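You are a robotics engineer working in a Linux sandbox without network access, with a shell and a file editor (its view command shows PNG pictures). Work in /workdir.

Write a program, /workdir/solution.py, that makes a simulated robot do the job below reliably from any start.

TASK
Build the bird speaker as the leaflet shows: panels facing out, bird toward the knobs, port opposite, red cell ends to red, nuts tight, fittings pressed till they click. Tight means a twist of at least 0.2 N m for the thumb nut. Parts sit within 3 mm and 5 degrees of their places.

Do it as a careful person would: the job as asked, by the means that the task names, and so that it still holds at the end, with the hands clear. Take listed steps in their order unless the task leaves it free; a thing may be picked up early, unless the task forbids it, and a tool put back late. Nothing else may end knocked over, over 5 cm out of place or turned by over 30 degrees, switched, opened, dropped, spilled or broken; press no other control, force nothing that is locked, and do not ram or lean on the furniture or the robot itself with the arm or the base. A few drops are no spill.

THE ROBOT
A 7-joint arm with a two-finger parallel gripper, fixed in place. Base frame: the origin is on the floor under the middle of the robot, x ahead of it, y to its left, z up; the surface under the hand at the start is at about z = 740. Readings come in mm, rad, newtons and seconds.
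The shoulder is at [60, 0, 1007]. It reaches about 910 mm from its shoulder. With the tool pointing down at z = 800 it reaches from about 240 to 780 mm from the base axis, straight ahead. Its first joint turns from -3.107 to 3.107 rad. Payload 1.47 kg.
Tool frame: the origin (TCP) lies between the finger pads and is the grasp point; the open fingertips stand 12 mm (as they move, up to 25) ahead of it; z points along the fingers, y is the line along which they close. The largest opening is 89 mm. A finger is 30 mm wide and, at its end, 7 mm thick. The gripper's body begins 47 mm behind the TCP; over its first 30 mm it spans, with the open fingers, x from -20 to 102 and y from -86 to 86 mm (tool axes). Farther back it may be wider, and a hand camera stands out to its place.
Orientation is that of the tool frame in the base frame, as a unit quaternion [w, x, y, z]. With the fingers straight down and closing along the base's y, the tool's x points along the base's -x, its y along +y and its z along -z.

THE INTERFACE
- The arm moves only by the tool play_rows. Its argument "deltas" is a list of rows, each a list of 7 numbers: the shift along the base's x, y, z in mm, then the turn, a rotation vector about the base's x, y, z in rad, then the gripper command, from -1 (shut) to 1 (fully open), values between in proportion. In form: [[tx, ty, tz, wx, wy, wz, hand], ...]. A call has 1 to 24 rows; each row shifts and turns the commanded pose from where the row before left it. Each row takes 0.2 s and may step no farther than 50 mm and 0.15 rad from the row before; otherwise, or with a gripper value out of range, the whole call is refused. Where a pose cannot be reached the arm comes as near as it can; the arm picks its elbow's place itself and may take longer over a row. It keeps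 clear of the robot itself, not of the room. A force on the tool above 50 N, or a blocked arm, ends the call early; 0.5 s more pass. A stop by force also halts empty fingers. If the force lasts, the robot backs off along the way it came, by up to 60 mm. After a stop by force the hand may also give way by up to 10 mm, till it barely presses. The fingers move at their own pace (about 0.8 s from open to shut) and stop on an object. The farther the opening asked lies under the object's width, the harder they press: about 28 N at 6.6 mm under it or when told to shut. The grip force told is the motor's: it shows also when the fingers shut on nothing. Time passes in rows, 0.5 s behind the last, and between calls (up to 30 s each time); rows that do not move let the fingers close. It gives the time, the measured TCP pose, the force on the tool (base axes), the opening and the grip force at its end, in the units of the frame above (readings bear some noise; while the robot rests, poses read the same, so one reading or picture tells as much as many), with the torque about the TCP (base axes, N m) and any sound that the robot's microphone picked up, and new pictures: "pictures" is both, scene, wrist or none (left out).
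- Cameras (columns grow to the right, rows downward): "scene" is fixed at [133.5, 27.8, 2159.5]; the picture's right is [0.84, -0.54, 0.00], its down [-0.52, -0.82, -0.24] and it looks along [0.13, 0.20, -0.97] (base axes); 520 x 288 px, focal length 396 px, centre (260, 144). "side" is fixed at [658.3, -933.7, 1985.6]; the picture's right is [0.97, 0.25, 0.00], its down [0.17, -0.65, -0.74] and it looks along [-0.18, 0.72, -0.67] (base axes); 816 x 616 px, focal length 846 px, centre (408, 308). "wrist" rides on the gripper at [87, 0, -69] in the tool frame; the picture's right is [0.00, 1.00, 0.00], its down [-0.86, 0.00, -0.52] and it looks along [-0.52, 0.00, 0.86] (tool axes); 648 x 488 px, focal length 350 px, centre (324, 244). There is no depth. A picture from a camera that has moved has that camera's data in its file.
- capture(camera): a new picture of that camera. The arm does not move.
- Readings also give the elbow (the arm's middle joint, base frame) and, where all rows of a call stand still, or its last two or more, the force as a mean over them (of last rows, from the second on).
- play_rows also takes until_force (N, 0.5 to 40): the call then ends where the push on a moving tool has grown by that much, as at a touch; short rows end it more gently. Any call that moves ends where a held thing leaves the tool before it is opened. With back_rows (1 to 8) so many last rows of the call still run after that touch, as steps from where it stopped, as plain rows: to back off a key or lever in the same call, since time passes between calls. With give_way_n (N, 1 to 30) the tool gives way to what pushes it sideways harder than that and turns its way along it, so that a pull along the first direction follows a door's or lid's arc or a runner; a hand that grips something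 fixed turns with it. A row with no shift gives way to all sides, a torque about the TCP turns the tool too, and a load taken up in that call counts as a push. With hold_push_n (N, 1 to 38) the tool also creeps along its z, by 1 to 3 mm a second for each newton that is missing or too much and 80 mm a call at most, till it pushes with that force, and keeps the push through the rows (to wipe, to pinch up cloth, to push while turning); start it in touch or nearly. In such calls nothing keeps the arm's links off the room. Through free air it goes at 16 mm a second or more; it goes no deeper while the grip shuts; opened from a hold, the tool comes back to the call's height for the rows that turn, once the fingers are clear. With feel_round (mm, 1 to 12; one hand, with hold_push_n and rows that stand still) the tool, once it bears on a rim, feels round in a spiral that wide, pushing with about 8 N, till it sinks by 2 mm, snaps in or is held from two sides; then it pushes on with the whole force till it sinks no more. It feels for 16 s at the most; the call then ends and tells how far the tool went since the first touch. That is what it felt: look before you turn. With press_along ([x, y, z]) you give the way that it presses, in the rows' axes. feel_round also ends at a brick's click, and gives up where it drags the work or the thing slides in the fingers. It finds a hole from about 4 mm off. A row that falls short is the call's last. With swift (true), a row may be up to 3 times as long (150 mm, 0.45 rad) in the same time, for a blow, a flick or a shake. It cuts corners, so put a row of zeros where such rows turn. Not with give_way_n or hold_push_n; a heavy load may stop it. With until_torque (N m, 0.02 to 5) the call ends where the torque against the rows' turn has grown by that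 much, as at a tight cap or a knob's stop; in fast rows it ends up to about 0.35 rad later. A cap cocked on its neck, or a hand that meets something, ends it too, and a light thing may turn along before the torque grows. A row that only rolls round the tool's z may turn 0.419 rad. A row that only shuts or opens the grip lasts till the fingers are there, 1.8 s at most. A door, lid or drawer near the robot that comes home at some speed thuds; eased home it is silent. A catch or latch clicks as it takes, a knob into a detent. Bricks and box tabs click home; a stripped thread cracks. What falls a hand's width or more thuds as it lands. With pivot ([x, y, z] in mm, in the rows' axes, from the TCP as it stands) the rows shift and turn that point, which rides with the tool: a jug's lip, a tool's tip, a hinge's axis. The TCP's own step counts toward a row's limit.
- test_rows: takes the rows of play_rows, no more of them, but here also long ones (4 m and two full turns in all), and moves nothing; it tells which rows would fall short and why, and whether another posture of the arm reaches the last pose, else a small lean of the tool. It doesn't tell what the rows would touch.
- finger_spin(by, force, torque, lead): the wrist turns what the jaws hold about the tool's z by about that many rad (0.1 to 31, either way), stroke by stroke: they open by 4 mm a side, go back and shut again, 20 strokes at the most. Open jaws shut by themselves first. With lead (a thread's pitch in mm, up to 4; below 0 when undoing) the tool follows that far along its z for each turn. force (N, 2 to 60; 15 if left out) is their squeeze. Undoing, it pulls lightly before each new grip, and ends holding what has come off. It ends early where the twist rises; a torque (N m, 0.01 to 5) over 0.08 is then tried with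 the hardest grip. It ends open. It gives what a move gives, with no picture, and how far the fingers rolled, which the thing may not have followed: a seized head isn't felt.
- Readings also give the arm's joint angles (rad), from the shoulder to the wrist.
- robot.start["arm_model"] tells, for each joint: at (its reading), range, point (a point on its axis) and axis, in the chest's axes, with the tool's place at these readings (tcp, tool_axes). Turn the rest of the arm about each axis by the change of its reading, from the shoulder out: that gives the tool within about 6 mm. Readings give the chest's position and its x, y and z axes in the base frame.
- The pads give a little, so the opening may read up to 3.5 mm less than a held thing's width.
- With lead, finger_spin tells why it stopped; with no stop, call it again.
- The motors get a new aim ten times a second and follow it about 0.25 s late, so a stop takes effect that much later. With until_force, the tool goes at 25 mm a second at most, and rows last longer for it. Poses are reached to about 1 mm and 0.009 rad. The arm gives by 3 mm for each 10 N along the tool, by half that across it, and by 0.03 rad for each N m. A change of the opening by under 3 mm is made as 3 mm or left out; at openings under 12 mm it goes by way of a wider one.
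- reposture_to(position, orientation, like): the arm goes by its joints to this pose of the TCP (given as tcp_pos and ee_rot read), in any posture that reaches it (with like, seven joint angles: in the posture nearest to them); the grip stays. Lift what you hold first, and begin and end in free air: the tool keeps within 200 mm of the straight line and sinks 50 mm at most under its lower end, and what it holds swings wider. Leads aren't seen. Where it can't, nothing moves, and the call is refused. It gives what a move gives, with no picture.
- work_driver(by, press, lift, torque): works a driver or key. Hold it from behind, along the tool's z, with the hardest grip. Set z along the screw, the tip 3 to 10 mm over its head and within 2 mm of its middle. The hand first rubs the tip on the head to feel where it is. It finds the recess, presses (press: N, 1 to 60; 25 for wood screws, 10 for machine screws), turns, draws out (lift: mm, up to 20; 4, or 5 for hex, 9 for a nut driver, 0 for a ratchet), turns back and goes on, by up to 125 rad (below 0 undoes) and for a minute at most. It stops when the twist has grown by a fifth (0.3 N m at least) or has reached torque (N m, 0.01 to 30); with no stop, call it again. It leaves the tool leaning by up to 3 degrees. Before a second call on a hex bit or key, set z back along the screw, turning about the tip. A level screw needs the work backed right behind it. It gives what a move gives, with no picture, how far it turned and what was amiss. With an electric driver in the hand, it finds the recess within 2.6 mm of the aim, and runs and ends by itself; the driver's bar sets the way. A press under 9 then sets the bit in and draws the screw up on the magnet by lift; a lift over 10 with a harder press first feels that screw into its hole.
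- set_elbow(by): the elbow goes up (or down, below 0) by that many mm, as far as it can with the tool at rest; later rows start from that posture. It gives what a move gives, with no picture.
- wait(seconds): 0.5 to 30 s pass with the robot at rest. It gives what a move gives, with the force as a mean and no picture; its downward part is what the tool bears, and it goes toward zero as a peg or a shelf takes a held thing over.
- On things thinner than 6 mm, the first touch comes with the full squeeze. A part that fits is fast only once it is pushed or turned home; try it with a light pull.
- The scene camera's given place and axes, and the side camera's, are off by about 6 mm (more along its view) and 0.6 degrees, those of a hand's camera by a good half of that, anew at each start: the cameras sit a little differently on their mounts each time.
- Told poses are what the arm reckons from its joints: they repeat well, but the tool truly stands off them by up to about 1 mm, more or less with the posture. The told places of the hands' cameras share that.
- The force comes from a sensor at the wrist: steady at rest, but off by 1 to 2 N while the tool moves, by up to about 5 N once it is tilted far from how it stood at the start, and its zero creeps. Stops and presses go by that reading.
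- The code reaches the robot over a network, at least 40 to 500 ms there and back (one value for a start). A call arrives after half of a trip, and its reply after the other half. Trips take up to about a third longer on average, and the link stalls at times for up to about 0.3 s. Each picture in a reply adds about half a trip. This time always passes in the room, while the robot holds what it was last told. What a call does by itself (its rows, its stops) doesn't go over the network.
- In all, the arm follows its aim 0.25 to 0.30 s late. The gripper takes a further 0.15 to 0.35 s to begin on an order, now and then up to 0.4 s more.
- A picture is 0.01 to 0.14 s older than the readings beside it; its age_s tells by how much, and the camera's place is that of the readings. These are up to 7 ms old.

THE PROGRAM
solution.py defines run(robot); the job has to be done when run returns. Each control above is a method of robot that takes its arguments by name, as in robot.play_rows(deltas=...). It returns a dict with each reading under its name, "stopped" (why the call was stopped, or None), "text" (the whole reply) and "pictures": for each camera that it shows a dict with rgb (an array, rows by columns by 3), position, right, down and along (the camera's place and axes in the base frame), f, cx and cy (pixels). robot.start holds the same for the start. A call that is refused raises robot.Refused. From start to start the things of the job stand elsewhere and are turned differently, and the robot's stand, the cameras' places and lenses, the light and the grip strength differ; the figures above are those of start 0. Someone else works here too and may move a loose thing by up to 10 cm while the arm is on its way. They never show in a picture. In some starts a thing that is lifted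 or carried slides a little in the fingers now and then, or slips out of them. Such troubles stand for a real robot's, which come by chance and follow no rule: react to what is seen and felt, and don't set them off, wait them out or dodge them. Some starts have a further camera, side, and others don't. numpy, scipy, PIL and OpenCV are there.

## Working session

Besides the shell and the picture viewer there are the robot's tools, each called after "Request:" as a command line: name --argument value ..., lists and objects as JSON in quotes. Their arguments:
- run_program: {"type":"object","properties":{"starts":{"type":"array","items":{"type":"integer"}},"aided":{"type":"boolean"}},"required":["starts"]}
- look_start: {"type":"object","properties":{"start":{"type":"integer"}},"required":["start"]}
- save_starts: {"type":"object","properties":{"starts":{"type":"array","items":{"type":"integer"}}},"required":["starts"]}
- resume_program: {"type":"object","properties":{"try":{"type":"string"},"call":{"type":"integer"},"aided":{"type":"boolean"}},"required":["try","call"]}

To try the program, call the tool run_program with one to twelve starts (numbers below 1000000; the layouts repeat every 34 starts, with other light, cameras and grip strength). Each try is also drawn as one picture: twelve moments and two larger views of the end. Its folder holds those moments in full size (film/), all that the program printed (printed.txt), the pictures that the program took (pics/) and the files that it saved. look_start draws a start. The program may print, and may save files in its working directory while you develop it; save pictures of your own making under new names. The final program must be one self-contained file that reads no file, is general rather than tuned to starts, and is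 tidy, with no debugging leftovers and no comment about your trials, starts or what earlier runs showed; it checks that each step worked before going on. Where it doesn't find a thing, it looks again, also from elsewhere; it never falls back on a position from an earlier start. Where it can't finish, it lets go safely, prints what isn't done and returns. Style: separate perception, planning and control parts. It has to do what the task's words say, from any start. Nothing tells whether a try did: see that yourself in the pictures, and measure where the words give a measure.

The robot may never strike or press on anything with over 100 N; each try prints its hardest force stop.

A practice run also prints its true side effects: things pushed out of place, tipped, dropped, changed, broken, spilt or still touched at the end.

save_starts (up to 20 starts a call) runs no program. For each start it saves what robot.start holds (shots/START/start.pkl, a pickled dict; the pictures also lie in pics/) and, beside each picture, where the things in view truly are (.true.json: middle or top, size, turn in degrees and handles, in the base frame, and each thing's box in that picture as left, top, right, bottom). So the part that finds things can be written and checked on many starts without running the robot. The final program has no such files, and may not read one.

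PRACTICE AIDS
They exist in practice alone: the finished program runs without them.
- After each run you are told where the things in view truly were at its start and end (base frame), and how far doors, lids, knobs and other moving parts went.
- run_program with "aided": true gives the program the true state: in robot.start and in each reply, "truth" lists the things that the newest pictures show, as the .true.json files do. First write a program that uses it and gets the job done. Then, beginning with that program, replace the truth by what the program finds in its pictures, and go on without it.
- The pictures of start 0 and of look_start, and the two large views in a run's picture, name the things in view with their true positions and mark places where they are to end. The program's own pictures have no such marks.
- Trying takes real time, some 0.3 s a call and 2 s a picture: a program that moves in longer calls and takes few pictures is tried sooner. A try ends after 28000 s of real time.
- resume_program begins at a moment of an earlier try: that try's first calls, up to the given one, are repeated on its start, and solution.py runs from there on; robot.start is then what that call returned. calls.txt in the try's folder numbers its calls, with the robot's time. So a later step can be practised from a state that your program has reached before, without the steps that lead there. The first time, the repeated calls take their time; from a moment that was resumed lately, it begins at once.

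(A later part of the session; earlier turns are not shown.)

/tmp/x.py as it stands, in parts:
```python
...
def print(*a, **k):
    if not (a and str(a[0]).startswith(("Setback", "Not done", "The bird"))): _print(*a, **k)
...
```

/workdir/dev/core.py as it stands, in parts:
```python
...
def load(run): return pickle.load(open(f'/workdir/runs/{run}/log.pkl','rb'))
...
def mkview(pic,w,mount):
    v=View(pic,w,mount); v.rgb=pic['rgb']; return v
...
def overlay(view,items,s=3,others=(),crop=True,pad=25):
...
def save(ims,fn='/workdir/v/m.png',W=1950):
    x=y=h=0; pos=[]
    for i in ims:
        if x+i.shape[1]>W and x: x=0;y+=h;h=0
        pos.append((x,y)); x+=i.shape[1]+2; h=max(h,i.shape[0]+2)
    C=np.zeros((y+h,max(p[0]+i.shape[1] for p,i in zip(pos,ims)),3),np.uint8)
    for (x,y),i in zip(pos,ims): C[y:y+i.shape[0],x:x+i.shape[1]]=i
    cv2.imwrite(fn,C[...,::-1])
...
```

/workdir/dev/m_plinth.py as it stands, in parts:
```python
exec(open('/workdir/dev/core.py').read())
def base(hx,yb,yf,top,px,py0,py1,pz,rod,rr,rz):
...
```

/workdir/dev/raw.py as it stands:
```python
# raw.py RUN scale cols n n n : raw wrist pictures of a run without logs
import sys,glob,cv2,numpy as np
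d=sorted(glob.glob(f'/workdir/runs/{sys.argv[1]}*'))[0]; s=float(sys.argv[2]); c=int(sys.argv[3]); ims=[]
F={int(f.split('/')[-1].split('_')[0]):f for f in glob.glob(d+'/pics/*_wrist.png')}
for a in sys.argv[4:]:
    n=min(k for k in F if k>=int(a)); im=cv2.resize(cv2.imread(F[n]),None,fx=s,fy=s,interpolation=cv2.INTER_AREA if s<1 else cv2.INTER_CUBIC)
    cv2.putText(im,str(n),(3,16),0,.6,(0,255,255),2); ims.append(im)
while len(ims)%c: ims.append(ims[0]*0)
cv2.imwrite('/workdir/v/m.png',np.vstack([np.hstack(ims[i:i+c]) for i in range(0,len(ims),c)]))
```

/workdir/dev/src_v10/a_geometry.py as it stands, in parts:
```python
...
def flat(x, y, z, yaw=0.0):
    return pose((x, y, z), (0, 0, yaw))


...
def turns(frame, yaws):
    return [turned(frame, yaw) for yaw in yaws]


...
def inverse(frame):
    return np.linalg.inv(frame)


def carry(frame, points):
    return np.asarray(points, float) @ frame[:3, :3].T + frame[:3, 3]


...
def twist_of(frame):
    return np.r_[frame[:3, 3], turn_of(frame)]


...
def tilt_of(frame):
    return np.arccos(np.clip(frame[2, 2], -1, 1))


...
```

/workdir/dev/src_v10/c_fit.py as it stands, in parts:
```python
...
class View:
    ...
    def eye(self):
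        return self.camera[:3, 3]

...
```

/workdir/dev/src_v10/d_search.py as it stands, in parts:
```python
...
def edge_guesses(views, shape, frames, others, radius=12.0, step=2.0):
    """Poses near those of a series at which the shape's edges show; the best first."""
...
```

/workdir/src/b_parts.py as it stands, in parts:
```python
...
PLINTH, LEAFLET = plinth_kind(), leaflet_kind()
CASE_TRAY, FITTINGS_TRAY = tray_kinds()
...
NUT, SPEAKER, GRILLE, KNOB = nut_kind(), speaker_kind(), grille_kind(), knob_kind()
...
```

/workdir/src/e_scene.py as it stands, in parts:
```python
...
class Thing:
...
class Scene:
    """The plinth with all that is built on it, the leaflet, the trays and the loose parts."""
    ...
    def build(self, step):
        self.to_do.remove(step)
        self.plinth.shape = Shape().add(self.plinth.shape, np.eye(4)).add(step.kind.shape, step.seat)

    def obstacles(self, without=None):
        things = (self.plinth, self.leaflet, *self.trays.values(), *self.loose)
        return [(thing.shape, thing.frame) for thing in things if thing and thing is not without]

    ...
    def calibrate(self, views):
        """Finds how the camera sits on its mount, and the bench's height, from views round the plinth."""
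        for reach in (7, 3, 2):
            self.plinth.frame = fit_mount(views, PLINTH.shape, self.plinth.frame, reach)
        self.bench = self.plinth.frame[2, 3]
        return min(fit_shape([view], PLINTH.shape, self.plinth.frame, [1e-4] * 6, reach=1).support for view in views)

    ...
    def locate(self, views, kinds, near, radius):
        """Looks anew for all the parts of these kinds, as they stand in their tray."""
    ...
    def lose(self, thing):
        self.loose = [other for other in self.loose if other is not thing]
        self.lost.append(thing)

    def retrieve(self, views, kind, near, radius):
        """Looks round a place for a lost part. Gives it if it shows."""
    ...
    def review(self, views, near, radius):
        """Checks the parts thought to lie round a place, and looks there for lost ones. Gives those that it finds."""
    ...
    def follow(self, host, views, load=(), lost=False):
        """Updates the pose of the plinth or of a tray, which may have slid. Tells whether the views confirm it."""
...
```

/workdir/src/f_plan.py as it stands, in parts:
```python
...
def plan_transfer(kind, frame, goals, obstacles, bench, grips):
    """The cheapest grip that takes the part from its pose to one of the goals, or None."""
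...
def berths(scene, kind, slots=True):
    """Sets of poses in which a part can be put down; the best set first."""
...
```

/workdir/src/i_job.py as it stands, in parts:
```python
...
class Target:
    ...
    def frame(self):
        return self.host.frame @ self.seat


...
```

View /workdir/v/m.png

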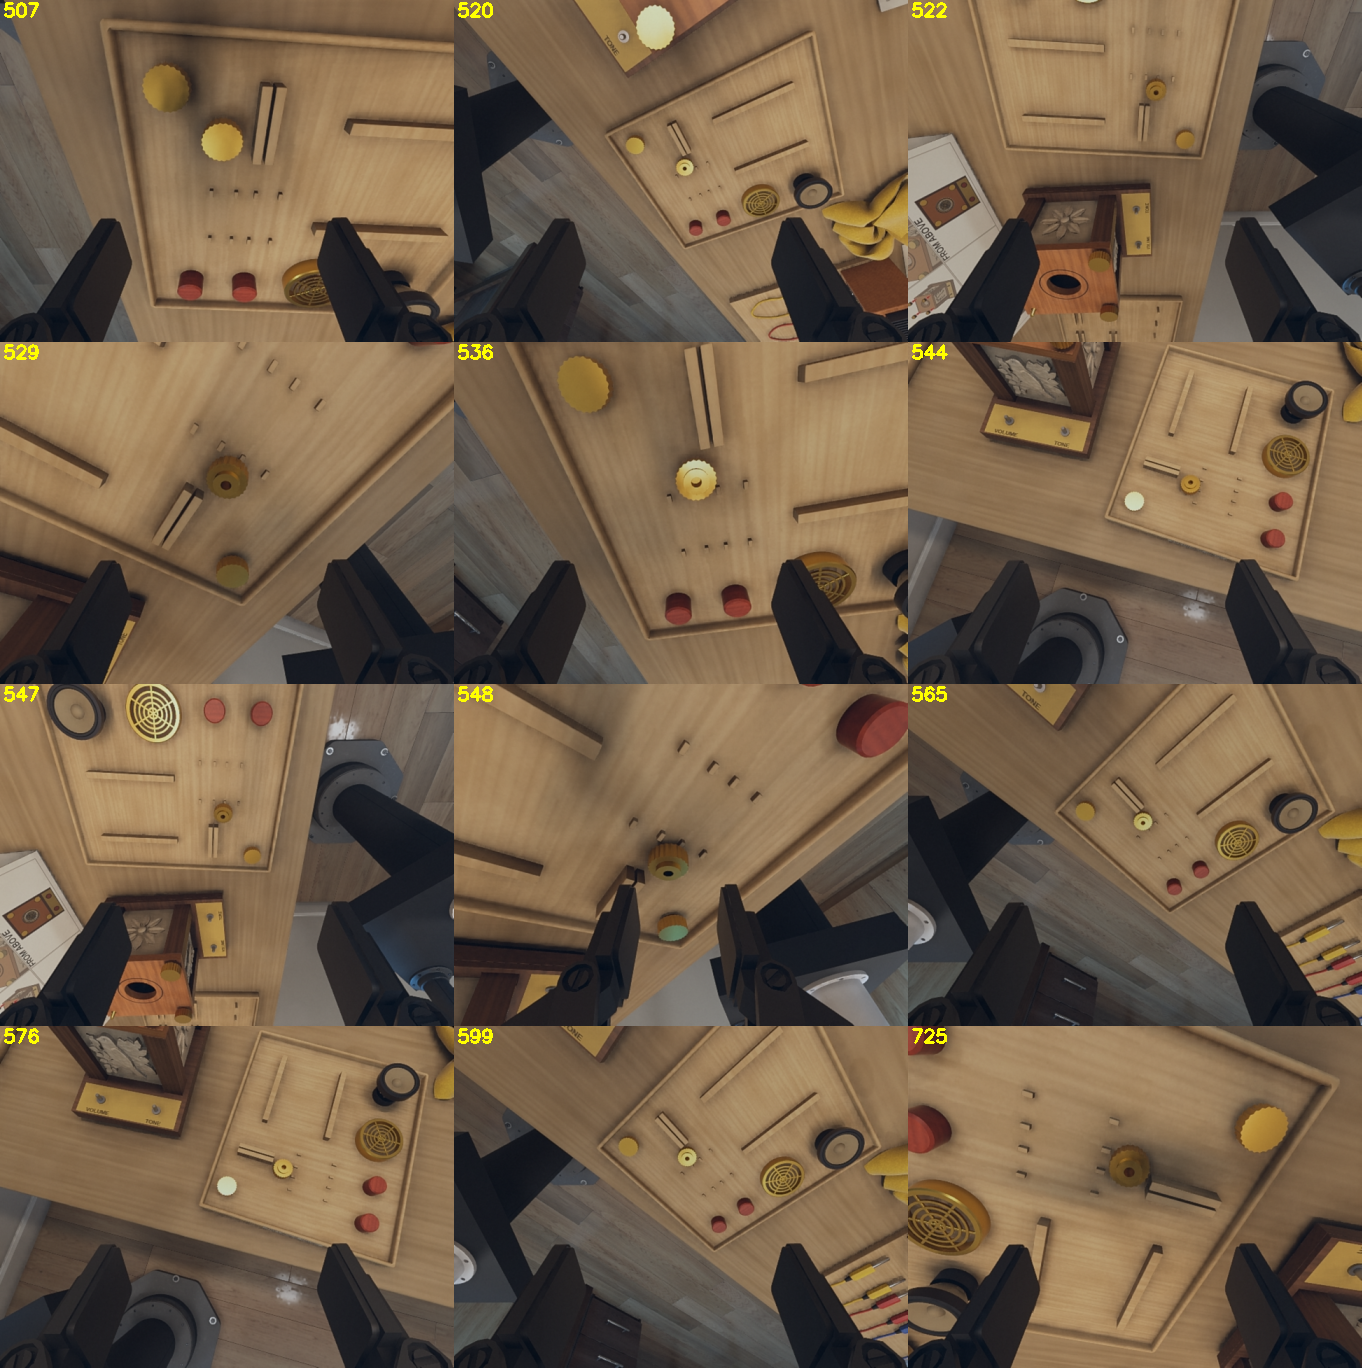

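```bash
cd /workdir; grep -n "def levelled" -A22 src/*.py | cut -d- -f3- ; sed -n 1,150p src/b_parts.py; grep -n "class View" -A32 src/*.py | cut -d- -f3-
```

```text
src/d_search.py:173:def levelled(kind, frame):
    """A round part's pose, turned about its own axis so that its y lies level."""
    if kind is CELL:
        return frame @ pose(turn=-np.arctan2(frame[2, 1], frame[2, 2]) * X)
    if kind.symmetry or abs(frame[2, 2]) > np.cos(UPRIGHT):
        return frame
    return frame @ flat(0, 0, 0, np.arctan2(-frame[2, 1], -frame[2, 0]))


def fallen_guesses(views, kind, ways, floors, near, radius, others):
    """Poses at which a part shows its colours, lying in one of these ways; the best first."""
    anyhow, guesses = replace(kind, paint=kind.fall.paint, guises=1), []
    for turn, floor in itertools.product(ways, floors):
        found = itertools.islice(colour_guesses(views, anyhow, kind.lying(turn, floor), near, radius), 8)
        guesses += itertools.islice((entry for entry in found if not overlaps(kind.shape, entry[1], others)), 2)
    return [guess for _, guess in sorted(guesses, key=lambda entry: -entry[0])]


def fit_fallen(views, kind, guess, others):
    close = around(guess, others, 350)
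    fit = fit_loose(views, kind, fit_loose(views, kind, guess, close, 6, 0.25).frame, close, 3, 0.12)
    if kind.fall.mark:
        frame = max(fit.frame, end_for_end(kind, fit.frame), key=lambda frame: mark_evidence(views, kind, frame))

# =============================================================================
# The kit and the hand: shapes, colours, grips and places
# =============================================================================

SIGNS = ((-1, -1), (1, -1), (1, 1), (-1, 1))
ROD, ROD_TOP = 56.0, 139.0
DECK, POCKET, BOX_TOP = 24.0, 19.0, 129.0   # heights above the bench
TRAY_FLOOR, SLOT_DEPTH = 6.0, 8.0
SLOTS = [flat(x, y, TRAY_FLOOR) for y in (15, 100) for x in (-60, 60)]          # the panels', in their tray's frame
PERCHES = [flat(x, -21, TRAY_FLOOR + 4, np.pi) for x in (-60, 0, 60)]           # a panel's foot as it lies on the posts' pegs
SLOT_LEAN = 0.14                            # so far a panel can lean in its slot
PINCH_REACH = 14.0                          # a fingertip so near a panel's edge pinches it without sliding off
THREAD, THREAD_PITCH = 5.5, 1.0             # a nut takes hold so far above its seat
ALONG_X = pose(turn=(0, np.pi / 2, 0))      # lays a cylinder's axis along x
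DOWNWARD = pose(turn=(np.pi, 0, 0))
CAMERA = pose((86.8, 0, -69.8), (0, -0.5437, 0)) @ flat(0, 0, 0, np.pi / 2)
FULL_OPENING = 88.8
WRIST = 247.0                               # so far behind the TCP the wrist stands out to one side

# Colours against the bench's wood, as spans of log red, log red/green and log green/blue.
COLOURS = {
    "wood": [((-0.3, 0.15), (-0.04, 0.04), (-0.06, 0.08))],
    "walnut": [((-0.75, -0.05), (0.05, 0.22), (-0.22, -0.02))],
    "dark": [((-1.6, -0.35), (-0.01, 0.18), (-0.34, -0.1))],
    "yellow": [((-0.35, 0.45), (-0.08, 0.06), (0.17, 0.6))],
    "brass": [((-0.6, 0.45), (-0.14, 0.12), (0.22, 0.8)), ((0.3, 0.8), (-0.28, -0.16), (-0.35, 0.5))],
    "orange": [((-0.35, 0.35), (0.13, 0.28), (-0.04, 0.22))],
    "red": [((-0.8, 0.4), (0.32, 1.2), (-0.45, 0.0))],
    "blue": [((-1.6, -0.1), (-1.0, -0.38), (-0.95, -0.5))],
    "green": [((-1.8, -0.2), (-0.8, -0.24), (-0.22, 0.2))],
    "black": [((-2.5, -0.5), (-0.3, -0.08), (-0.5, -0.2))],
    "pale": [((0.12, 0.6), (-0.17, -0.06), (-0.22, -0.07))],
    "sunlit": [((0.12, 0.6), (-0.17, -0.06), (-0.22, -0.07)), ((0.15, 0.7), (-0.26, -0.12), (-0.34, -0.1))],
    "white": [((-0.1, 0.7), (-0.32, -0.14), (-0.4, -0.18))],
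}


def finger_length(opening):
    """How far the fingertips stand ahead of the TCP."""
    return np.sqrt(55.0 ** 2 - (opening / 2 - 9) ** 2) - 30


def add_fingers(shape, opening):
    tip = finger_length(opening)
    for side in (-1, 1):
        shape.hull([(x, side * (opening / 2 + share * (7.5 + 0.45 * back)), tip - back) for x in np.linspace(-15.5, 15.5, 5)
                    for share in (0, 1) for back in (0, 3, 6, 10, 15, 22, 30, 40, 52)])
        shape.block((-15.5, 15.5), sorted((side * opening / 2, side * (opening / 2 + 42))), (tip - 85, tip - 52))
    return shape


@functools.cache
def finger_shape(opening):
    return add_fingers(Shape(), opening)


def fingertip_edges(opening):
    """The outlines that the fingertips show to the hand's camera."""
    shape, tip = Shape(1.5), finger_length(opening)
    for side in (-1, 1):
        pad, back = side * (opening / 2 + 0.2), side * (opening / 2 + 7.45)
        shape.line((-10, pad, tip - 1.2), (10, pad, tip - 1.2)).line((-14.6, pad, tip - 24), (-14.6, pad, tip - 5))
        shape.line((15.45, back, tip - 13), (15.45, back, tip - 3))
    return shape.points, shape.tangents


@functools.cache
def hand_shape(opening):
    return (add_fingers(Shape(), opening).block((-22, 22), (-52, 52), (-77, -47))
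            .block((-29, 29), (-52, 52), (-105, -77)).block((-52, -25), (-18, 18), (-130, -85))
            .block((68, 106), (-16, 16), (-100, -47)).block((29, 95), (-16, 16), (-170, -100))
            .cylinder((0, 0), 39, (-150, -105), rims=(), sides=False)
            .cylinder((0, 0), 48, (-290, -150), rims=(), sides=False)
            .hull([(radius * np.cos(angle), radius * np.sin(angle), rise - WRIST) for angle in spaced(10)
                   for radius, rise in ((100, 50), (130, 15), (130, -15), (100, -50))]))


@dataclass(eq=False)
class Grip:
    tool: np.ndarray    # the tool's pose in the part's frame
    width: float
    room: float         # how much wider the fingers come
    cost: float
    tip: float = 0.0    # as they shut, the fingers tip the part by so much about its foot
    light: bool = False         # on a low relief, which a hard grip would squeeze out
    makeshift: bool = False     # the part may hang askew, or a finger may bear on its relief

    def holds(self, opening, slack):
        return -1.3 < opening - self.width < (8 if self.makeshift else slack)

    @property
    def coming(self):
        return self.width + self.room + 170 * abs(self.tip)

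    @property
    def going(self):
        return self.width + 0.65 * self.room

    def likeness(self, other):
        """How far the fingers come to the same places as in another grip, 0 to 1."""
        _, closing, pointing = np.sum(self.tool[:3, :3] * other.tool[:3, :3], axis=0)
        return np.exp(-(distance(self.tool, other.tool) / 10) ** 2 - (2 - abs(closing) - pointing) / 0.08)

    def tipped(self, frame):
        return frame @ pose(turn=self.tip * np.cross(self.tool[:3, 1], Z))

    def taking(self, frame):
        """The tool's pose as it takes a part that stands at this pose."""
        return self.tipped(frame) @ self.tool


def pinch(point, bite, width, room, yaws, tilts=(0.0,), floor=-np.inf, aside=0.0, cost=0.0):
    """Grips from above about a point that lies bite behind the fingertips, which stay over the floor.

    They tilt about the line along which the fingers close. With aside the point
    lies that far from the pads' middle, toward their lower corner."""
    grips = []
    for yaw, tilt in itertools.product(yaws, tilts):
        height = max(point[2], floor + bite * np.cos(tilt) + (15.5 - aside) * abs(np.sin(tilt)))
        back = pose((aside * np.sign(tilt), 0, bite - finger_length(width)))
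        tool = flat(*point[:2], height, yaw) @ DOWNWARD @ pose(turn=tilt * Y) @ back
        grips.append(Grip(tool, width, room, cost + 3 * abs(tilt)))
    return grips


def tipping(grips, *angles):
    return [replace(grip, tip=tip, cost=grip.cost + 12 * abs(tip)) for grip in grips for tip in both_ways(*angles)]


def thumb(top, yaws, tilts=(0.0,), shifts=(0.0,)):
    """Ways to press on a part's top with the shut fingers, shifted along their edge."""
    return [Grip(grip.tool @ pose(shift * X), 0.0, 0.0, 4 * grip.cost + 0.03 * abs(shift))
            for grip in pinch((0, 0, top), 0, 0, 0, yaws, tilts) for shift in shifts]


def spaced(count):
    return np.arange(count) * 2 * np.pi / count


def both_ways(*sizes):
    return (0.0, *sizes, *np.negative(sizes))


def patch(x, y, z, count=24):
    """Points strewn evenly through a box."""
    share = np.outer(np.arange(count) + 0.5, (0.8192, 0.6710, 0.5497)) % 1
    low, high = np.array([x, y, z], float).T
    return low + share * (high - low)

src/c_fit.py:13:class View:
    """One picture of the hand's camera. The mount is the correction to the camera's told pose."""

    def __init__(self, picture, opening, mount):
        self.smooth = cv2.GaussianBlur(picture["rgb"].astype(np.float32), (0, 0), 0.7)
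        self.size = np.array(self.smooth.shape[1::-1])
        self.focal = picture["f"]
        self.centre = np.array([picture["cx"], picture["cy"]]) - 0.5
        self.told = camera_pose(picture)
        self.tool = self.told @ inverse(CAMERA)
        self.opening = opening
        self.mount = mount
        self.carried = []       # shapes that ride with the tool and hide the bench, with their poses in it
        self.likenesses = {}

    @property
    def camera(self):
        return self.told @ self.mount

    @property
    def eye(self):
        return self.camera[:3, 3]

    def project(self, points):
        local = carry(inverse(self.camera), points)
        return self.centre + self.focal * local[..., :2] / np.maximum(local[..., 2:], 1.0)

    def sample(self, image, pixels):
        pixels = pixels.astype(np.float32)
        return cv2.remap(image, pixels[..., 0], pixels[..., 1], cv2.INTER_LINEAR, borderMode=cv2.BORDER_REPLICATE)

    def lookup(self, image, points):
        pixels = np.clip(self.project(points) + 0.5, 0, self.size - 1).astype(int)
```

```bash
cd /workdir; grep -n "UPRIGHT =" src/*.py; cat > dev/t5023.py <<'E'
exec(open('/workdir/dev/core.py').read())
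d='/workdir/runs/053_start5023'; mount=np.eye(4)
def V(n,w=88.8):
    p=json.load(open(f'{d}/pics/{n:03d}_wrist.json')); p['rgb']=cv2.imread(f'{d}/pics/{n:03d}_wrist.png')[...,::-1].copy(); return mkview(p,w,mount)
S=Scene(); a=np.radians(-43)
S.plinth=Thing(PLINTH,flat(439,456,740,a)@flat(0,23.5,0))
print('calib',S.calibrate([V(n) for n in (4,5,7,8,10)]),twist_of(mount),S.bench)
S.plinth.frame=flat(443,460,S.bench,a)
for s in list(S.to_do[:14]): S.build(s)
wide=[V(n) for n in (565,566,567)]; near=np.array([540,220,740.])
S.trays[CASE_TRAY]=Thing(CASE_TRAY,flat(148,670,S.bench,np.radians(-47)))
S.locate(wide,[SPEAKER,GRILLE,KNOB],near,280)
g=flat(596,226,S.bench,np.radians(-48)); S.trays[FITTINGS_TRAY]=Thing(FITTINGS_TRAY,g)
S.trays={k:S.trays[k] for k in (FITTINGS_TRAY,CASE_TRAY)}
VERBOSE=True
g=edge_guesses(wide,FITTINGS_TRAY.shape,turns(g,np.linspace(-.08,.08,9)),[],50)[0]; S.trays[FITTINGS_TRAY].frame=g
S.follow(S.trays[FITTINGS_TRAY],wide)
found=S.review(wide,near,160)
for p in S.loose: print(p.kind.name,p.middle,np.degrees(tilt_of(p.frame)))
nut=[p for p in S.loose if p.fallen][0]
close=[V(n) for n in (569,571,573)]
S.lose(nut); nut=S.retrieve(close+wide[1:2],NUT,nut.middle,21)
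print(nut.frame, carry(inverse(S.trays[FITTINGS_TRAY].frame),nut.middle))
pickle.dump(dict(bench=S.bench,mount=mount,tray=S.trays[FITTINGS_TRAY].frame,loose=[(p.kind.name,p.frame) for p in S.loose]),open('/workdir/dev/s5023.pkl','wb'))
save([overlay(v,[(NUT.shape,nut.frame),(FITTINGS_TRAY.shape,S.trays[FITTINGS_TRAY].frame)],1,crop=False) for v in close[:2]],W=1400)
VERBOSE=False
base=nut.frame.copy()
for deg in range(0,180,15):
    nut.frame=base@flat(0,0,0,np.radians(deg)); t=time.time(); out=[]
    for goals in berths(S,NUT):
        p=plan_transfer(NUT,nut.frame,goals,S.obstacles(without=nut),S.bench,NUT.fall.grips); out.append(p and round(p.cost,1))
    print(deg,out,round(time.time()-t,1),flush=True)
E
python3 dev/t5023.py
```

```text
src/d_search.py:8:UPRIGHT = 0.3       # a part that leans less is taken as it stands
calib 0.7213126111755065 [ 1.325 -0.429  2.541 -0.002 -0.     0.003] 739.8936165160554
fittings tray 0.7478466855382876 [-0.947 -0.615  0.465 -0.    -0.    -0.005]
fittings tray 0.7473531303472297 [-0.003 -0.001  0.466 -0.    -0.    -0.   ]
search thumb nut 1.1697728682483917 [433.9 217.1 754.6] 3.1945284701301985e-06
search thumb nut 1.1611048766622822 [512.6 200.9 750.7] 179.73330152964445
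search thumb nut 1.1611048766622822 [512.6 200.9 750.7] 179.73330152964445
search thumb nut 1.0827231882864248 [512.6 201.  750.5] 178.51721481711374
spot 0.7642075156323078 0.8843808 [ 0.077  0.002 -0.218  0.     0.     0.   ]
spot 0.7957831586624603 0.9612921 [ 0.003 -0.001 -0.009 -0.    -0.    -0.   ]
spot 0.7674511414713581 0.9665818 [-0.001 -0.001 -0.004 -0.     0.    -0.   ]
loudspeaker [704.389 220.822 777.622] 2.271743917865515e-05
grille [651.27  168.237 751.785] 0.00014863264953841063
knob [604.488 118.253 754.174] 6.097163388881822e-06
knob [565.689  83.879 754.183] 2.465617878249081e-05
thumb nut [433.94  217.092 754.563] 3.1945284701301985e-06
thumb nut [512.615 200.868 750.742] 179.73330152964445
search thumb nut 1.003175664626238 [512.8 200.7 750.9] 179.50277286746217
search thumb nut 0.9296584065213068 [512.8 200.7 750.8] 179.03516545938507
[[ -1.     -0.014   0.008 512.722]
 [ -0.014   1.     -0.004 200.7  ]
 [ -0.008  -0.004  -1.    759.362]
 [  0.      0.      0.      1.   ]] [-36.493 -61.407  10.968]
0 [None, None, None, None] 10.9
15 [None, None, np.float64(19.0), np.float64(9.8)] 12.1
30 [None, None, np.float64(16.3), np.float64(5.8)] 14.5
45 [None, None, np.float64(5.3), np.float64(3.0)] 15.4
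60 [None, None, np.float64(8.0), np.float64(2.8)] 16.0
75 [None, None, np.float64(5.7), np.float64(2.6)] 15.8
90 [None, None, np.float64(10.2), np.float64(3.7)] 15.6
105 [None, None, np.float64(16.8), np.float64(5.7)] 14.3
120 [None, None, np.float64(8.6), np.float64(6.6)] 12.6
135 [None, None, None, np.float64(11.7)] 10.4
150 [None, None, None, None] 7.5
165 [None, None, None, None] 8.0
```

View /workdir/v/m.png

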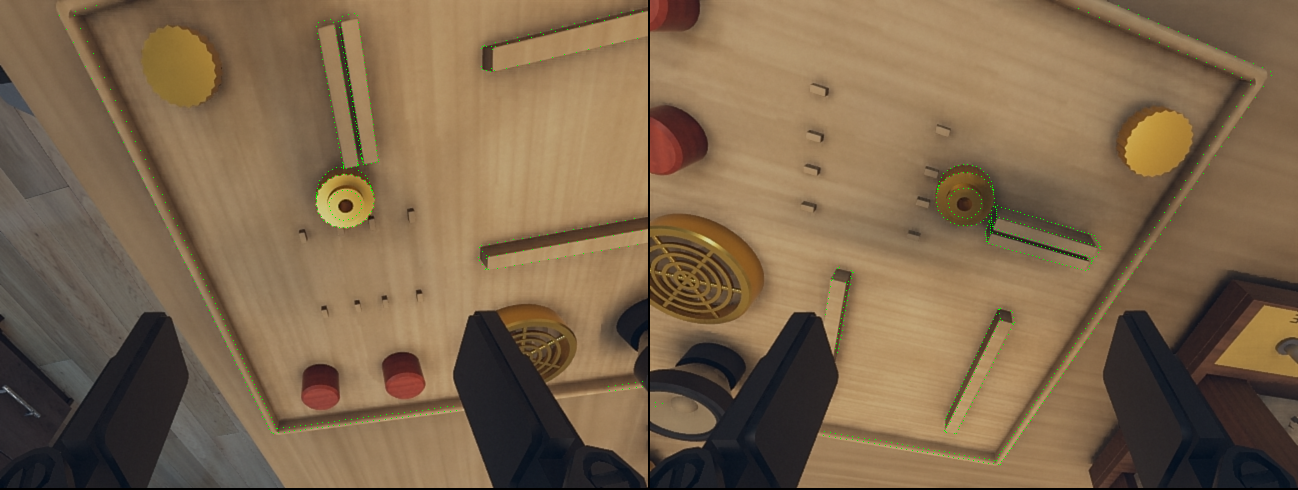

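```bash
cd /workdir; python3 dev/raw.py 052_start23 0.7 3 088 098 100 118 136 167 186 192 194 197 219 273; cat src/g_arm.py
```

```text
# =============================================================================
# Control: the arm and the gripper
# =============================================================================


class Setback(Exception):
    """Something did not go as planned; the step can be tried again, after a new look at the place."""

    def __init__(self, reason, place=None, host=None):
        super().__init__(reason)
        self.place = place  # where loose parts may have moved
        self.host = host    # a tray that may have slid


class Arm:
    """Moves the tool between poses, and keeps its newest readings."""

    def __init__(self, robot):
        self.robot = robot
        self.mount = np.eye(4)
        self.offsets = []
        self.asked = FULL_OPENING
        self.clicks = 0
        self.hitch = None   # why the last move ended early
        self.tare = np.zeros(3)
        self._read(robot.start)
        self.aim = self.tool

    def _read(self, reply):
        self.reply = reply
        self.opening = reply["width"]
        self.force = np.array(reply["force"]) - self.tare
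        self.swivel, self.roll = reply["joint angles"][2], reply["joint angles"][6]
        self.clicks += "snap" in reply["text"] or "click" in reply["text"]
        picture = (reply.get("pictures") or {}).get("wrist")
        if picture:
            self.view = View(picture, self.opening, self.mount)
            self.tool = self.view.tool
            self.offsets.append(self.tool[:3, 3] - reply["tcp_pos"])
        else:
            turn = Rotation.from_quat(np.roll(reply["ee_rot"], -1)).as_rotvec()
            self.tool = pose(reply["tcp_pos"] + np.median(self.offsets, axis=0), turn)

    def play(self, poses, openings=(), **options):
        """Runs through the poses, one to a row, the first ones with these openings. Tells whether it came to their end."""
        poses, openings = list(poses), iter(openings)
        while poses:
            part, poses, rows = poses[:24], poses[24:], []
            for a, b in zip([self.aim] + part, part):
                self.set_hand(next(openings, self.asked))
                rows.append([*(b - a)[:3, 3].tolist(), *turn_of(b @ inverse(a)).tolist(), 2 * self.asked / FULL_OPENING - 1])
            self._read(self.robot.play_rows(deltas=rows, **{
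                key: value for key, value in options.items() if key != "pictures" or not poses}))
            self.aim = part[-1]
            short = distance(self.aim, self.tool) - norm(self.force) * 0.35 + 100 * max(angle_between(self.aim, self.tool) - 0.05, 0)
            self.hitch = self.reply["stopped"] or short > 12 and "hold_push_n" not in options and "it fell short"
            if self.hitch or short > 2.5:
                self.aim = self.tool
            if self.hitch:
                return False
        return True

    def rows_through(self, waypoints, stride):
        poses, start, roll = [], self.aim, self.roll
        for waypoint in waypoints:
            poses += glide(start, waypoint, roll, stride)
            start, roll = waypoint, roll if angle_between(start, waypoint) < 0.2 else wrist_of(waypoint)[1]
        return poses

    def move(self, waypoints, stride=40.0, look=False):
        """Goes through free air."""
        poses = self.rows_through(waypoints, stride)
        poses.append(poses[-1] if poses else self.aim)
        if not self.play(poses, **({"pictures": "wrist"} if look else {})):
            raise Setback("the arm was stopped: " + self.hitch)
        miss = twist_of(inverse(self.aim) @ self.tool)
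        self.aim = self.aim @ pose(0.5 * miss[:3], 0.3 * miss[3:])

    def look(self):
        self.play([self.aim], pictures="wrist")
        return self.view

    def feel(self, waypoints, force, stride=5.0, **options):
        """Goes slowly till something pushes back with the force. Tells whether the way was free."""
        return self.play(self.rows_through(waypoints, stride), until_force=float(force), **options)

    def settle(self, goal, point=(0, 0, 0), within=0.3):
        """Brings a point that rides with the tool to its goal; the joints take their aims in steps."""
        for attempt in range(8):
            self.move([goal], stride=20)
            miss = carry(goal, point) - carry(self.tool, point)
            if norm(miss[:2]) < within + 0.06 * attempt and abs(miss[2]) < 1:
                break
        if norm(miss) > 2.5:
            raise Setback("the arm does not get to its place")

    def zero(self):
        """Takes the present force reading for no force."""
        self.tare = self.tare + self.force
        self.force = np.zeros(3)

    def press(self, force, depth):
        """Pushes straight down, harder and harder, till something clicks or the force or the depth is reached."""
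        start, clicks = self.tool, self.clicks
        outward = np.r_[unit(start[:2, 3] - SHOULDER[:2]), 0]
        for _ in range(24):
            goal = force if self.clicks == clicks else 7.0
            if self.force[2] > goal - 1.5 or self.tool[2, 3] < start[2, 3] - depth:
                break
            sideways = (0.6 * (start - self.tool)[:3, 3] + 0.1 * self.force) * (1, 1, 0)
            deeper = np.clip(0.3 * (goal - self.force[2]), 0.5, 1.8)
            if not self.play([shifted(self.aim, sideways - deeper * (Z + 0.3 * outward))] * 2):
                break
            trace("push", twist_of(self.tool)[:3] - twist_of(start)[:3], self.force, self.clicks)

    def relax(self):
        """Takes the load off the tool, so that it does not spring when it lets go."""
        for _ in range(5):
            if norm(self.force) < 4:
                break
            outward = np.r_[unit(self.tool[:2, 3] - SHOULDER[:2]), 0]
            back = 0.25 * (self.force[2] - 2) * (Z + 0.3 * outward) + 0.12 * self.force * (1, 1, 0)
            self.play([shifted(self.aim, back)] * 2)

    def feel_round(self, radius):
        self.play([self.aim] * 4, hold_push_n=8.0, press_along=[0, 0, -1], feel_round=float(radius))
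        self.aim = shifted(self.tool, -self.force * (0.15, 0.15, 0.3))

    def rub(self, radius, turn, point):
        """Slides in a small spiral, out and in again, under a light push."""
        phase = np.arange(1, 25) / 24
        sizes, angles = np.sin(np.pi * phase), 6 * np.pi * phase
        centre = carry(self.aim, point)
        rows = [flat(*(centre + radius * size * np.array([np.cos(angle), np.sin(angle), 0])), turn * size * np.sin(0.7 * angle))
                @ shifted(self.aim, -centre) for size, angle in zip(sizes, angles)]
        self.play(rows, hold_push_n=4.0, press_along=[0, 0, -1])
        self.aim = shifted(self.tool, -self.force * (0.15, 0.15, 0.3))

    def set_hand(self, opening):
        """The fingers go to this opening during the next move."""
        self.asked = float(np.clip(opening, 0, FULL_OPENING))

    def open_to(self, opening):
        self.set_hand(opening)
        self.play([self.aim] * 2)

    def draw_along(self, stages, force):
        """Goes in one go through poses, each with its opening, and shuts. The fingertip that
        touches the work at the outset bears on it with the force, which eases as the fingers close."""
        self.press(force, 7)
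        first, widest = stages[0]
        sunk = first[2, 3] + finger_length(self.opening) - finger_length(widest) - self.aim[2, 3]
        rows = [(shifted(tool, (0.15 * force * (1 - opening / widest) - sunk) * Z), opening)
                for (start, _), (goal, opening) in zip(stages[:1] + stages, stages) for tool in glide(start, goal, self.roll, 10)]
        note("  preload", sunk, self.force)
        self.play([tool for tool, _ in rows], [opening * (opening > 28) for _, opening in rows[1:]] + [0])
        note("  drawn", self.opening, self.reply["grip_force"], self.force, self.hitch)

    def straighten_elbow(self):
        """Takes the posture with the elbow upright, from which the wrist turns equally far both ways."""
        turn = np.roll(Rotation.from_matrix(self.tool[:3, :3]).as_quat(), 1)
        like = [float(bearing(self.tool)), -0.3, 0, 2.1, 0, 1.35, float(wrist_of(self.tool)[1])]
        try:
            self._read(self.robot.reposture_to(position=list(self.reply["tcp_pos"]), orientation=turn.tolist(), like=like))
        except self.robot.Refused:
            return
        self.aim = self.tool

    def raise_elbow(self):
        """Lifts an elbow that has swung aside: with the hand aslant, the forearm would come down on the work."""
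        if 0.6 < abs(self.swivel) < 2.5 and self.tool[2, 2] > -0.88:
            self._read(self.robot.set_elbow(by=300.0))
            note("elbow", self.swivel, self.roll, twist_of(inverse(self.aim) @ self.tool))

    def spin(self, angle, **options):
        """Turns what is between the fingers. Tells how far they rolled, and whether the twist stopped them."""
        self._read(self.robot.finger_spin(by=float(angle), **options))
        self.aim = self.tool
        self.set_hand(self.opening)
        rolled = re.search(r"fingers rolled: (-?[\d.]+)", self.reply["text"])
        return abs(float(rolled[1])) if rolled else 0.0, "twist" in (self.reply["stopped"] or "")
```

View /workdir/v/m.png

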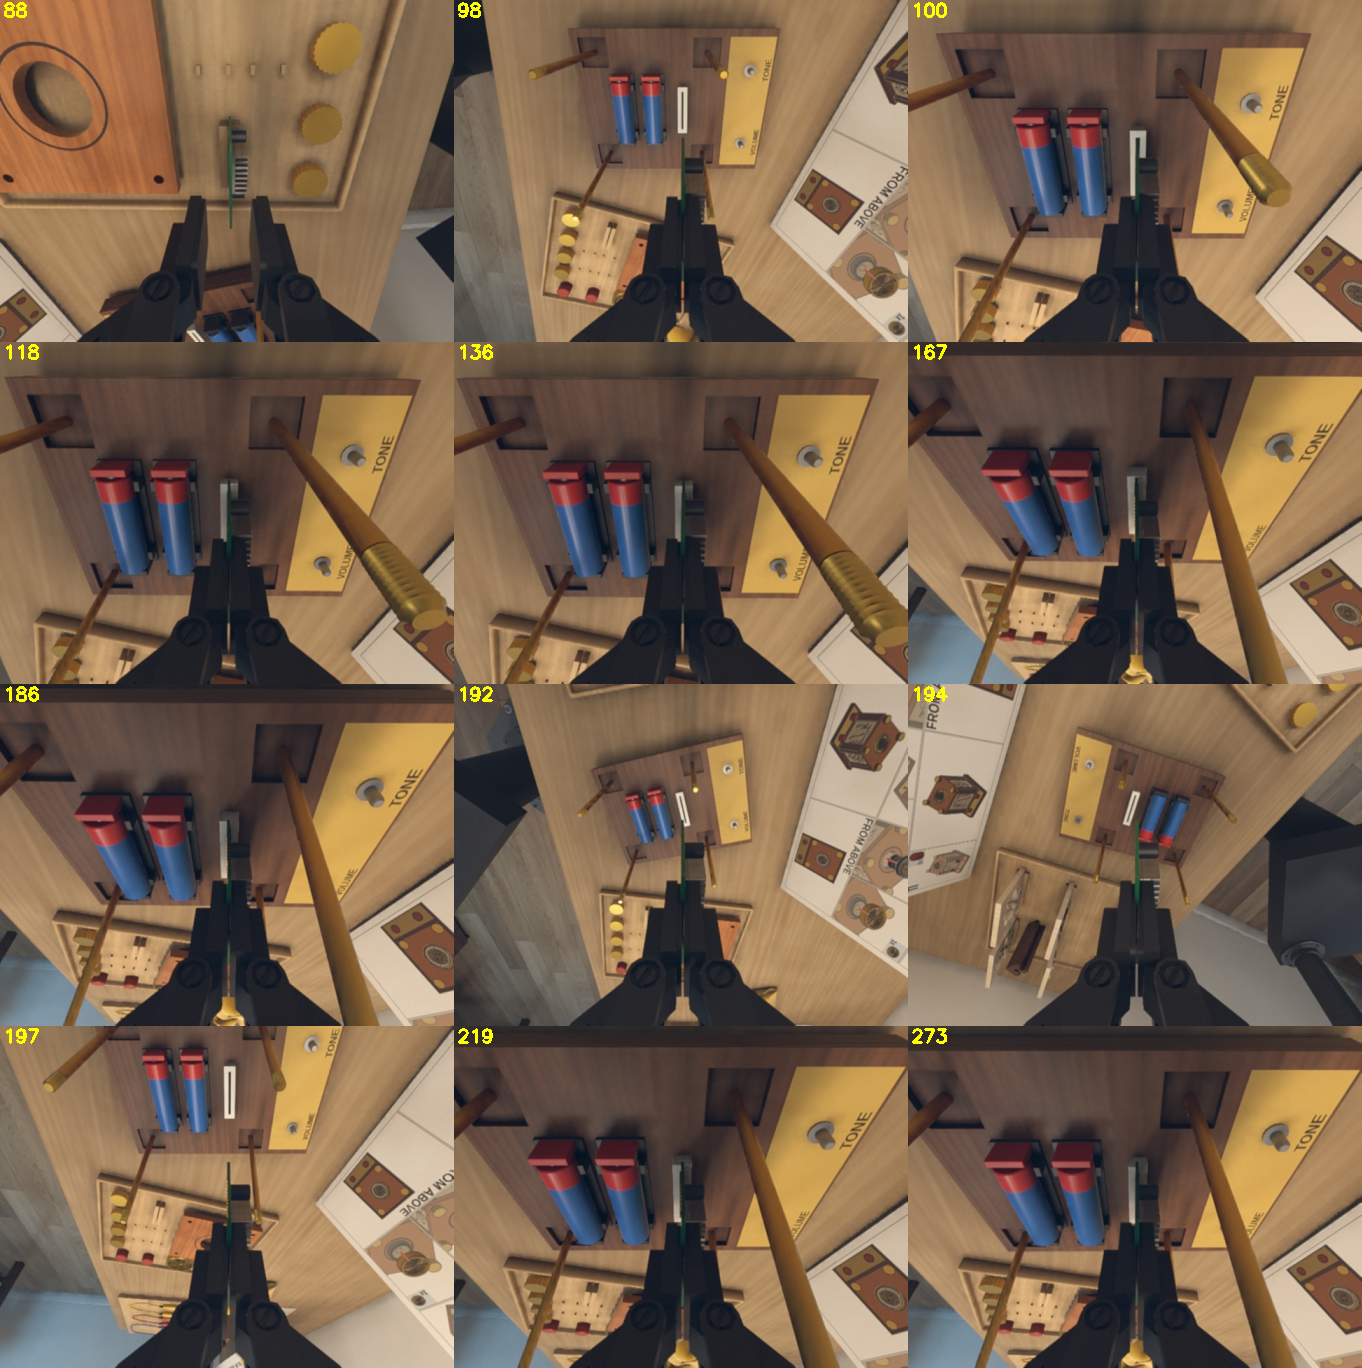

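```bash
cd /workdir; cat dev/build.py; cat dev/ed.py; cat dev/lg.sh; ls dev/*.py | tr '\n' ' '; cat dev/final.py
```

```text
import sys,glob,pickle,base64,argparse
a=argparse.ArgumentParser(); a.add_argument('--run'); a.add_argument('--step',type=int); a.add_argument('--stop',type=int,default=99); a.add_argument('--extra'); a=a.parse_args()
s=''.join(open(f).read() for f in sorted(glob.glob('/workdir/src/[a-y]_*.py')))+open('/workdir/dev/wrap.py').read()
st=''
if a.run:
    S=[x for x in pickle.load(open(glob.glob(f'/workdir/runs/{a.run}*/states.pkl')[0],'rb')) if x['built']==a.step][0]
    st=base64.b64encode(pickle.dumps(S)).decode(); print('resume at call',S['call'])
s+=f'\nSTATE={st!r}\nSTOP={a.stop}\n'
if a.extra: s+=open(a.extra).read()
open('/workdir/solution.py','w').write(s); compile(s,'s','exec')
def sub(f,a,b,c=1):
    f='/workdir/src/'+[x for x in __import__('os').listdir('/workdir/src') if x.startswith(f+'_')][0]
    s=open(f).read(); assert a in s,(f,a); assert c==0 or s.count(a)==1,(f,s.count(a),a); open(f,'w').write(s.replace(a,b))
def cut(f,a,b,new):
    f='/workdir/src/'+[x for x in __import__('os').listdir('/workdir/src') if x.startswith(f+'_')][0]
    s=open(f).read(); i=s.index(a); j=s.index(b,i+1) if b else len(s); open(f,'w').write(s[:i]+new+s[j:])
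#!/bin/bash
# lg.sh RUN FROM TO : compact log
awk -v a=${2:-0} -v b=${3:-99999} '$1>=a && $1<=b' /workdir/runs/$1*/log.txt | grep -v "^[0-9]* found" | sed -e "s/stopped in row [0-9]*: the force on the tool changed by as much as was asked.*/TOUCH/; s/ None \[\]//; s/'mean force: [^']*',* *//; s/  */ /g; s/clicks /c/; s/, / /g" | cut -c1-${W:-210}
dev/build.py dev/cells.py dev/core.py dev/e1.py dev/e2.py dev/e3.py dev/e4.py dev/e5.py dev/ed.py dev/final.py dev/final_v10.py dev/m_parts.py dev/m_plinth.py dev/m_plinth2.py dev/mo.py dev/mont.py dev/mv.py dev/om.py dev/ov.py dev/pa.py dev/pf.py dev/plan_all.py dev/pv.py dev/raw.py dev/rect.py dev/sl.py dev/t1.py dev/t10.py dev/t2.py dev/t3.py dev/t4.py dev/t5.py dev/t5023.py dev/t6.py dev/t7.py dev/t8.py dev/t9.py dev/top.py dev/tt.py dev/verify.py dev/wrap.py dev/x1.py dev/x2.py dev/x3.py dev/x4.py dev/x5.py dev/x6.py dev/x7.py dev/x8.py dev/x9.py dev/xlib.py # builds the final solution.py: the sources without the calls to the development harness
import ast,glob,sys
HEAD=open('/workdir/dev/head.txt').read()
s=''.join(open(f).read() for f in sorted(glob.glob('/workdir/src/[a-y]_*.py')))
s=s.replace("if scene.plinth or self.persist(self.survey):","if self.persist(self.survey):")
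DEBUG={'note','show','trace','state','checkpoint'}
def debug(n):
    if isinstance(n,ast.Expr) and isinstance(n.value,ast.Call) and getattr(n.value.func,'id',None) in DEBUG: return True
    return isinstance(n,(ast.If,ast.For)) and not n.orelse and all(map(debug,n.body))
drop=set()
for n in ast.walk(ast.parse(s)):
    if debug(n): drop|=set(range(n.lineno,n.end_lineno+1))
s=HEAD+''.join(l for i,l in enumerate(s.splitlines(True),1) if i not in drop)
tree=ast.parse(s)
# unused and undefined names
import builtins
loads={n.id for n in ast.walk(tree) if isinstance(n,ast.Name) and isinstance(n.ctx,ast.Load)}
attrs={n.attr for n in ast.walk(tree) if isinstance(n,ast.Attribute) and isinstance(n.ctx,ast.Load)}
stores={n.id for n in ast.walk(tree) if isinstance(n,ast.Name) and isinstance(n.ctx,ast.Store)}|{a.arg for a in ast.walk(tree) if isinstance(a,ast.arg)}
defs={n.name for n in ast.walk(tree) if isinstance(n,(ast.FunctionDef,ast.ClassDef))}|{n.name for n in ast.walk(tree) if isinstance(n,ast.ExceptHandler) and n.name}
imps={(a.asname or a.name) for n in ast.walk(tree) if isinstance(n,(ast.Import,ast.ImportFrom)) for a in n.names}
print('undefined',loads-stores-defs-imps-set(dir(builtins)))
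print('unused',(stores|defs|imps)-loads-attrs)
print('unread attrs',{n.attr for n in ast.walk(tree) if isinstance(n,ast.Attribute) and isinstance(n.ctx,ast.Store)}-attrs)
for f in ast.walk(tree):
    if isinstance(f,ast.FunctionDef):
        L={n.id for n in ast.walk(f) if isinstance(n,ast.Name) and isinstance(n.ctx,ast.Load)}
        S={n.id for n in ast.walk(f) if isinstance(n,ast.Name) and isinstance(n.ctx,ast.Store)}|{a.arg for a in f.args.args}
        if S-L-{'_','self'}: print('  in',f.name,S-L-{'_','self'})
print('lines',s.count('\n'),'longest',max(map(len,s.splitlines())),'over 140:',sum(len(l)>140 for l in s.splitlines()))
open(sys.argv[1] if len(sys.argv)>1 else '/workdir/solution.py','w').write(s)
```

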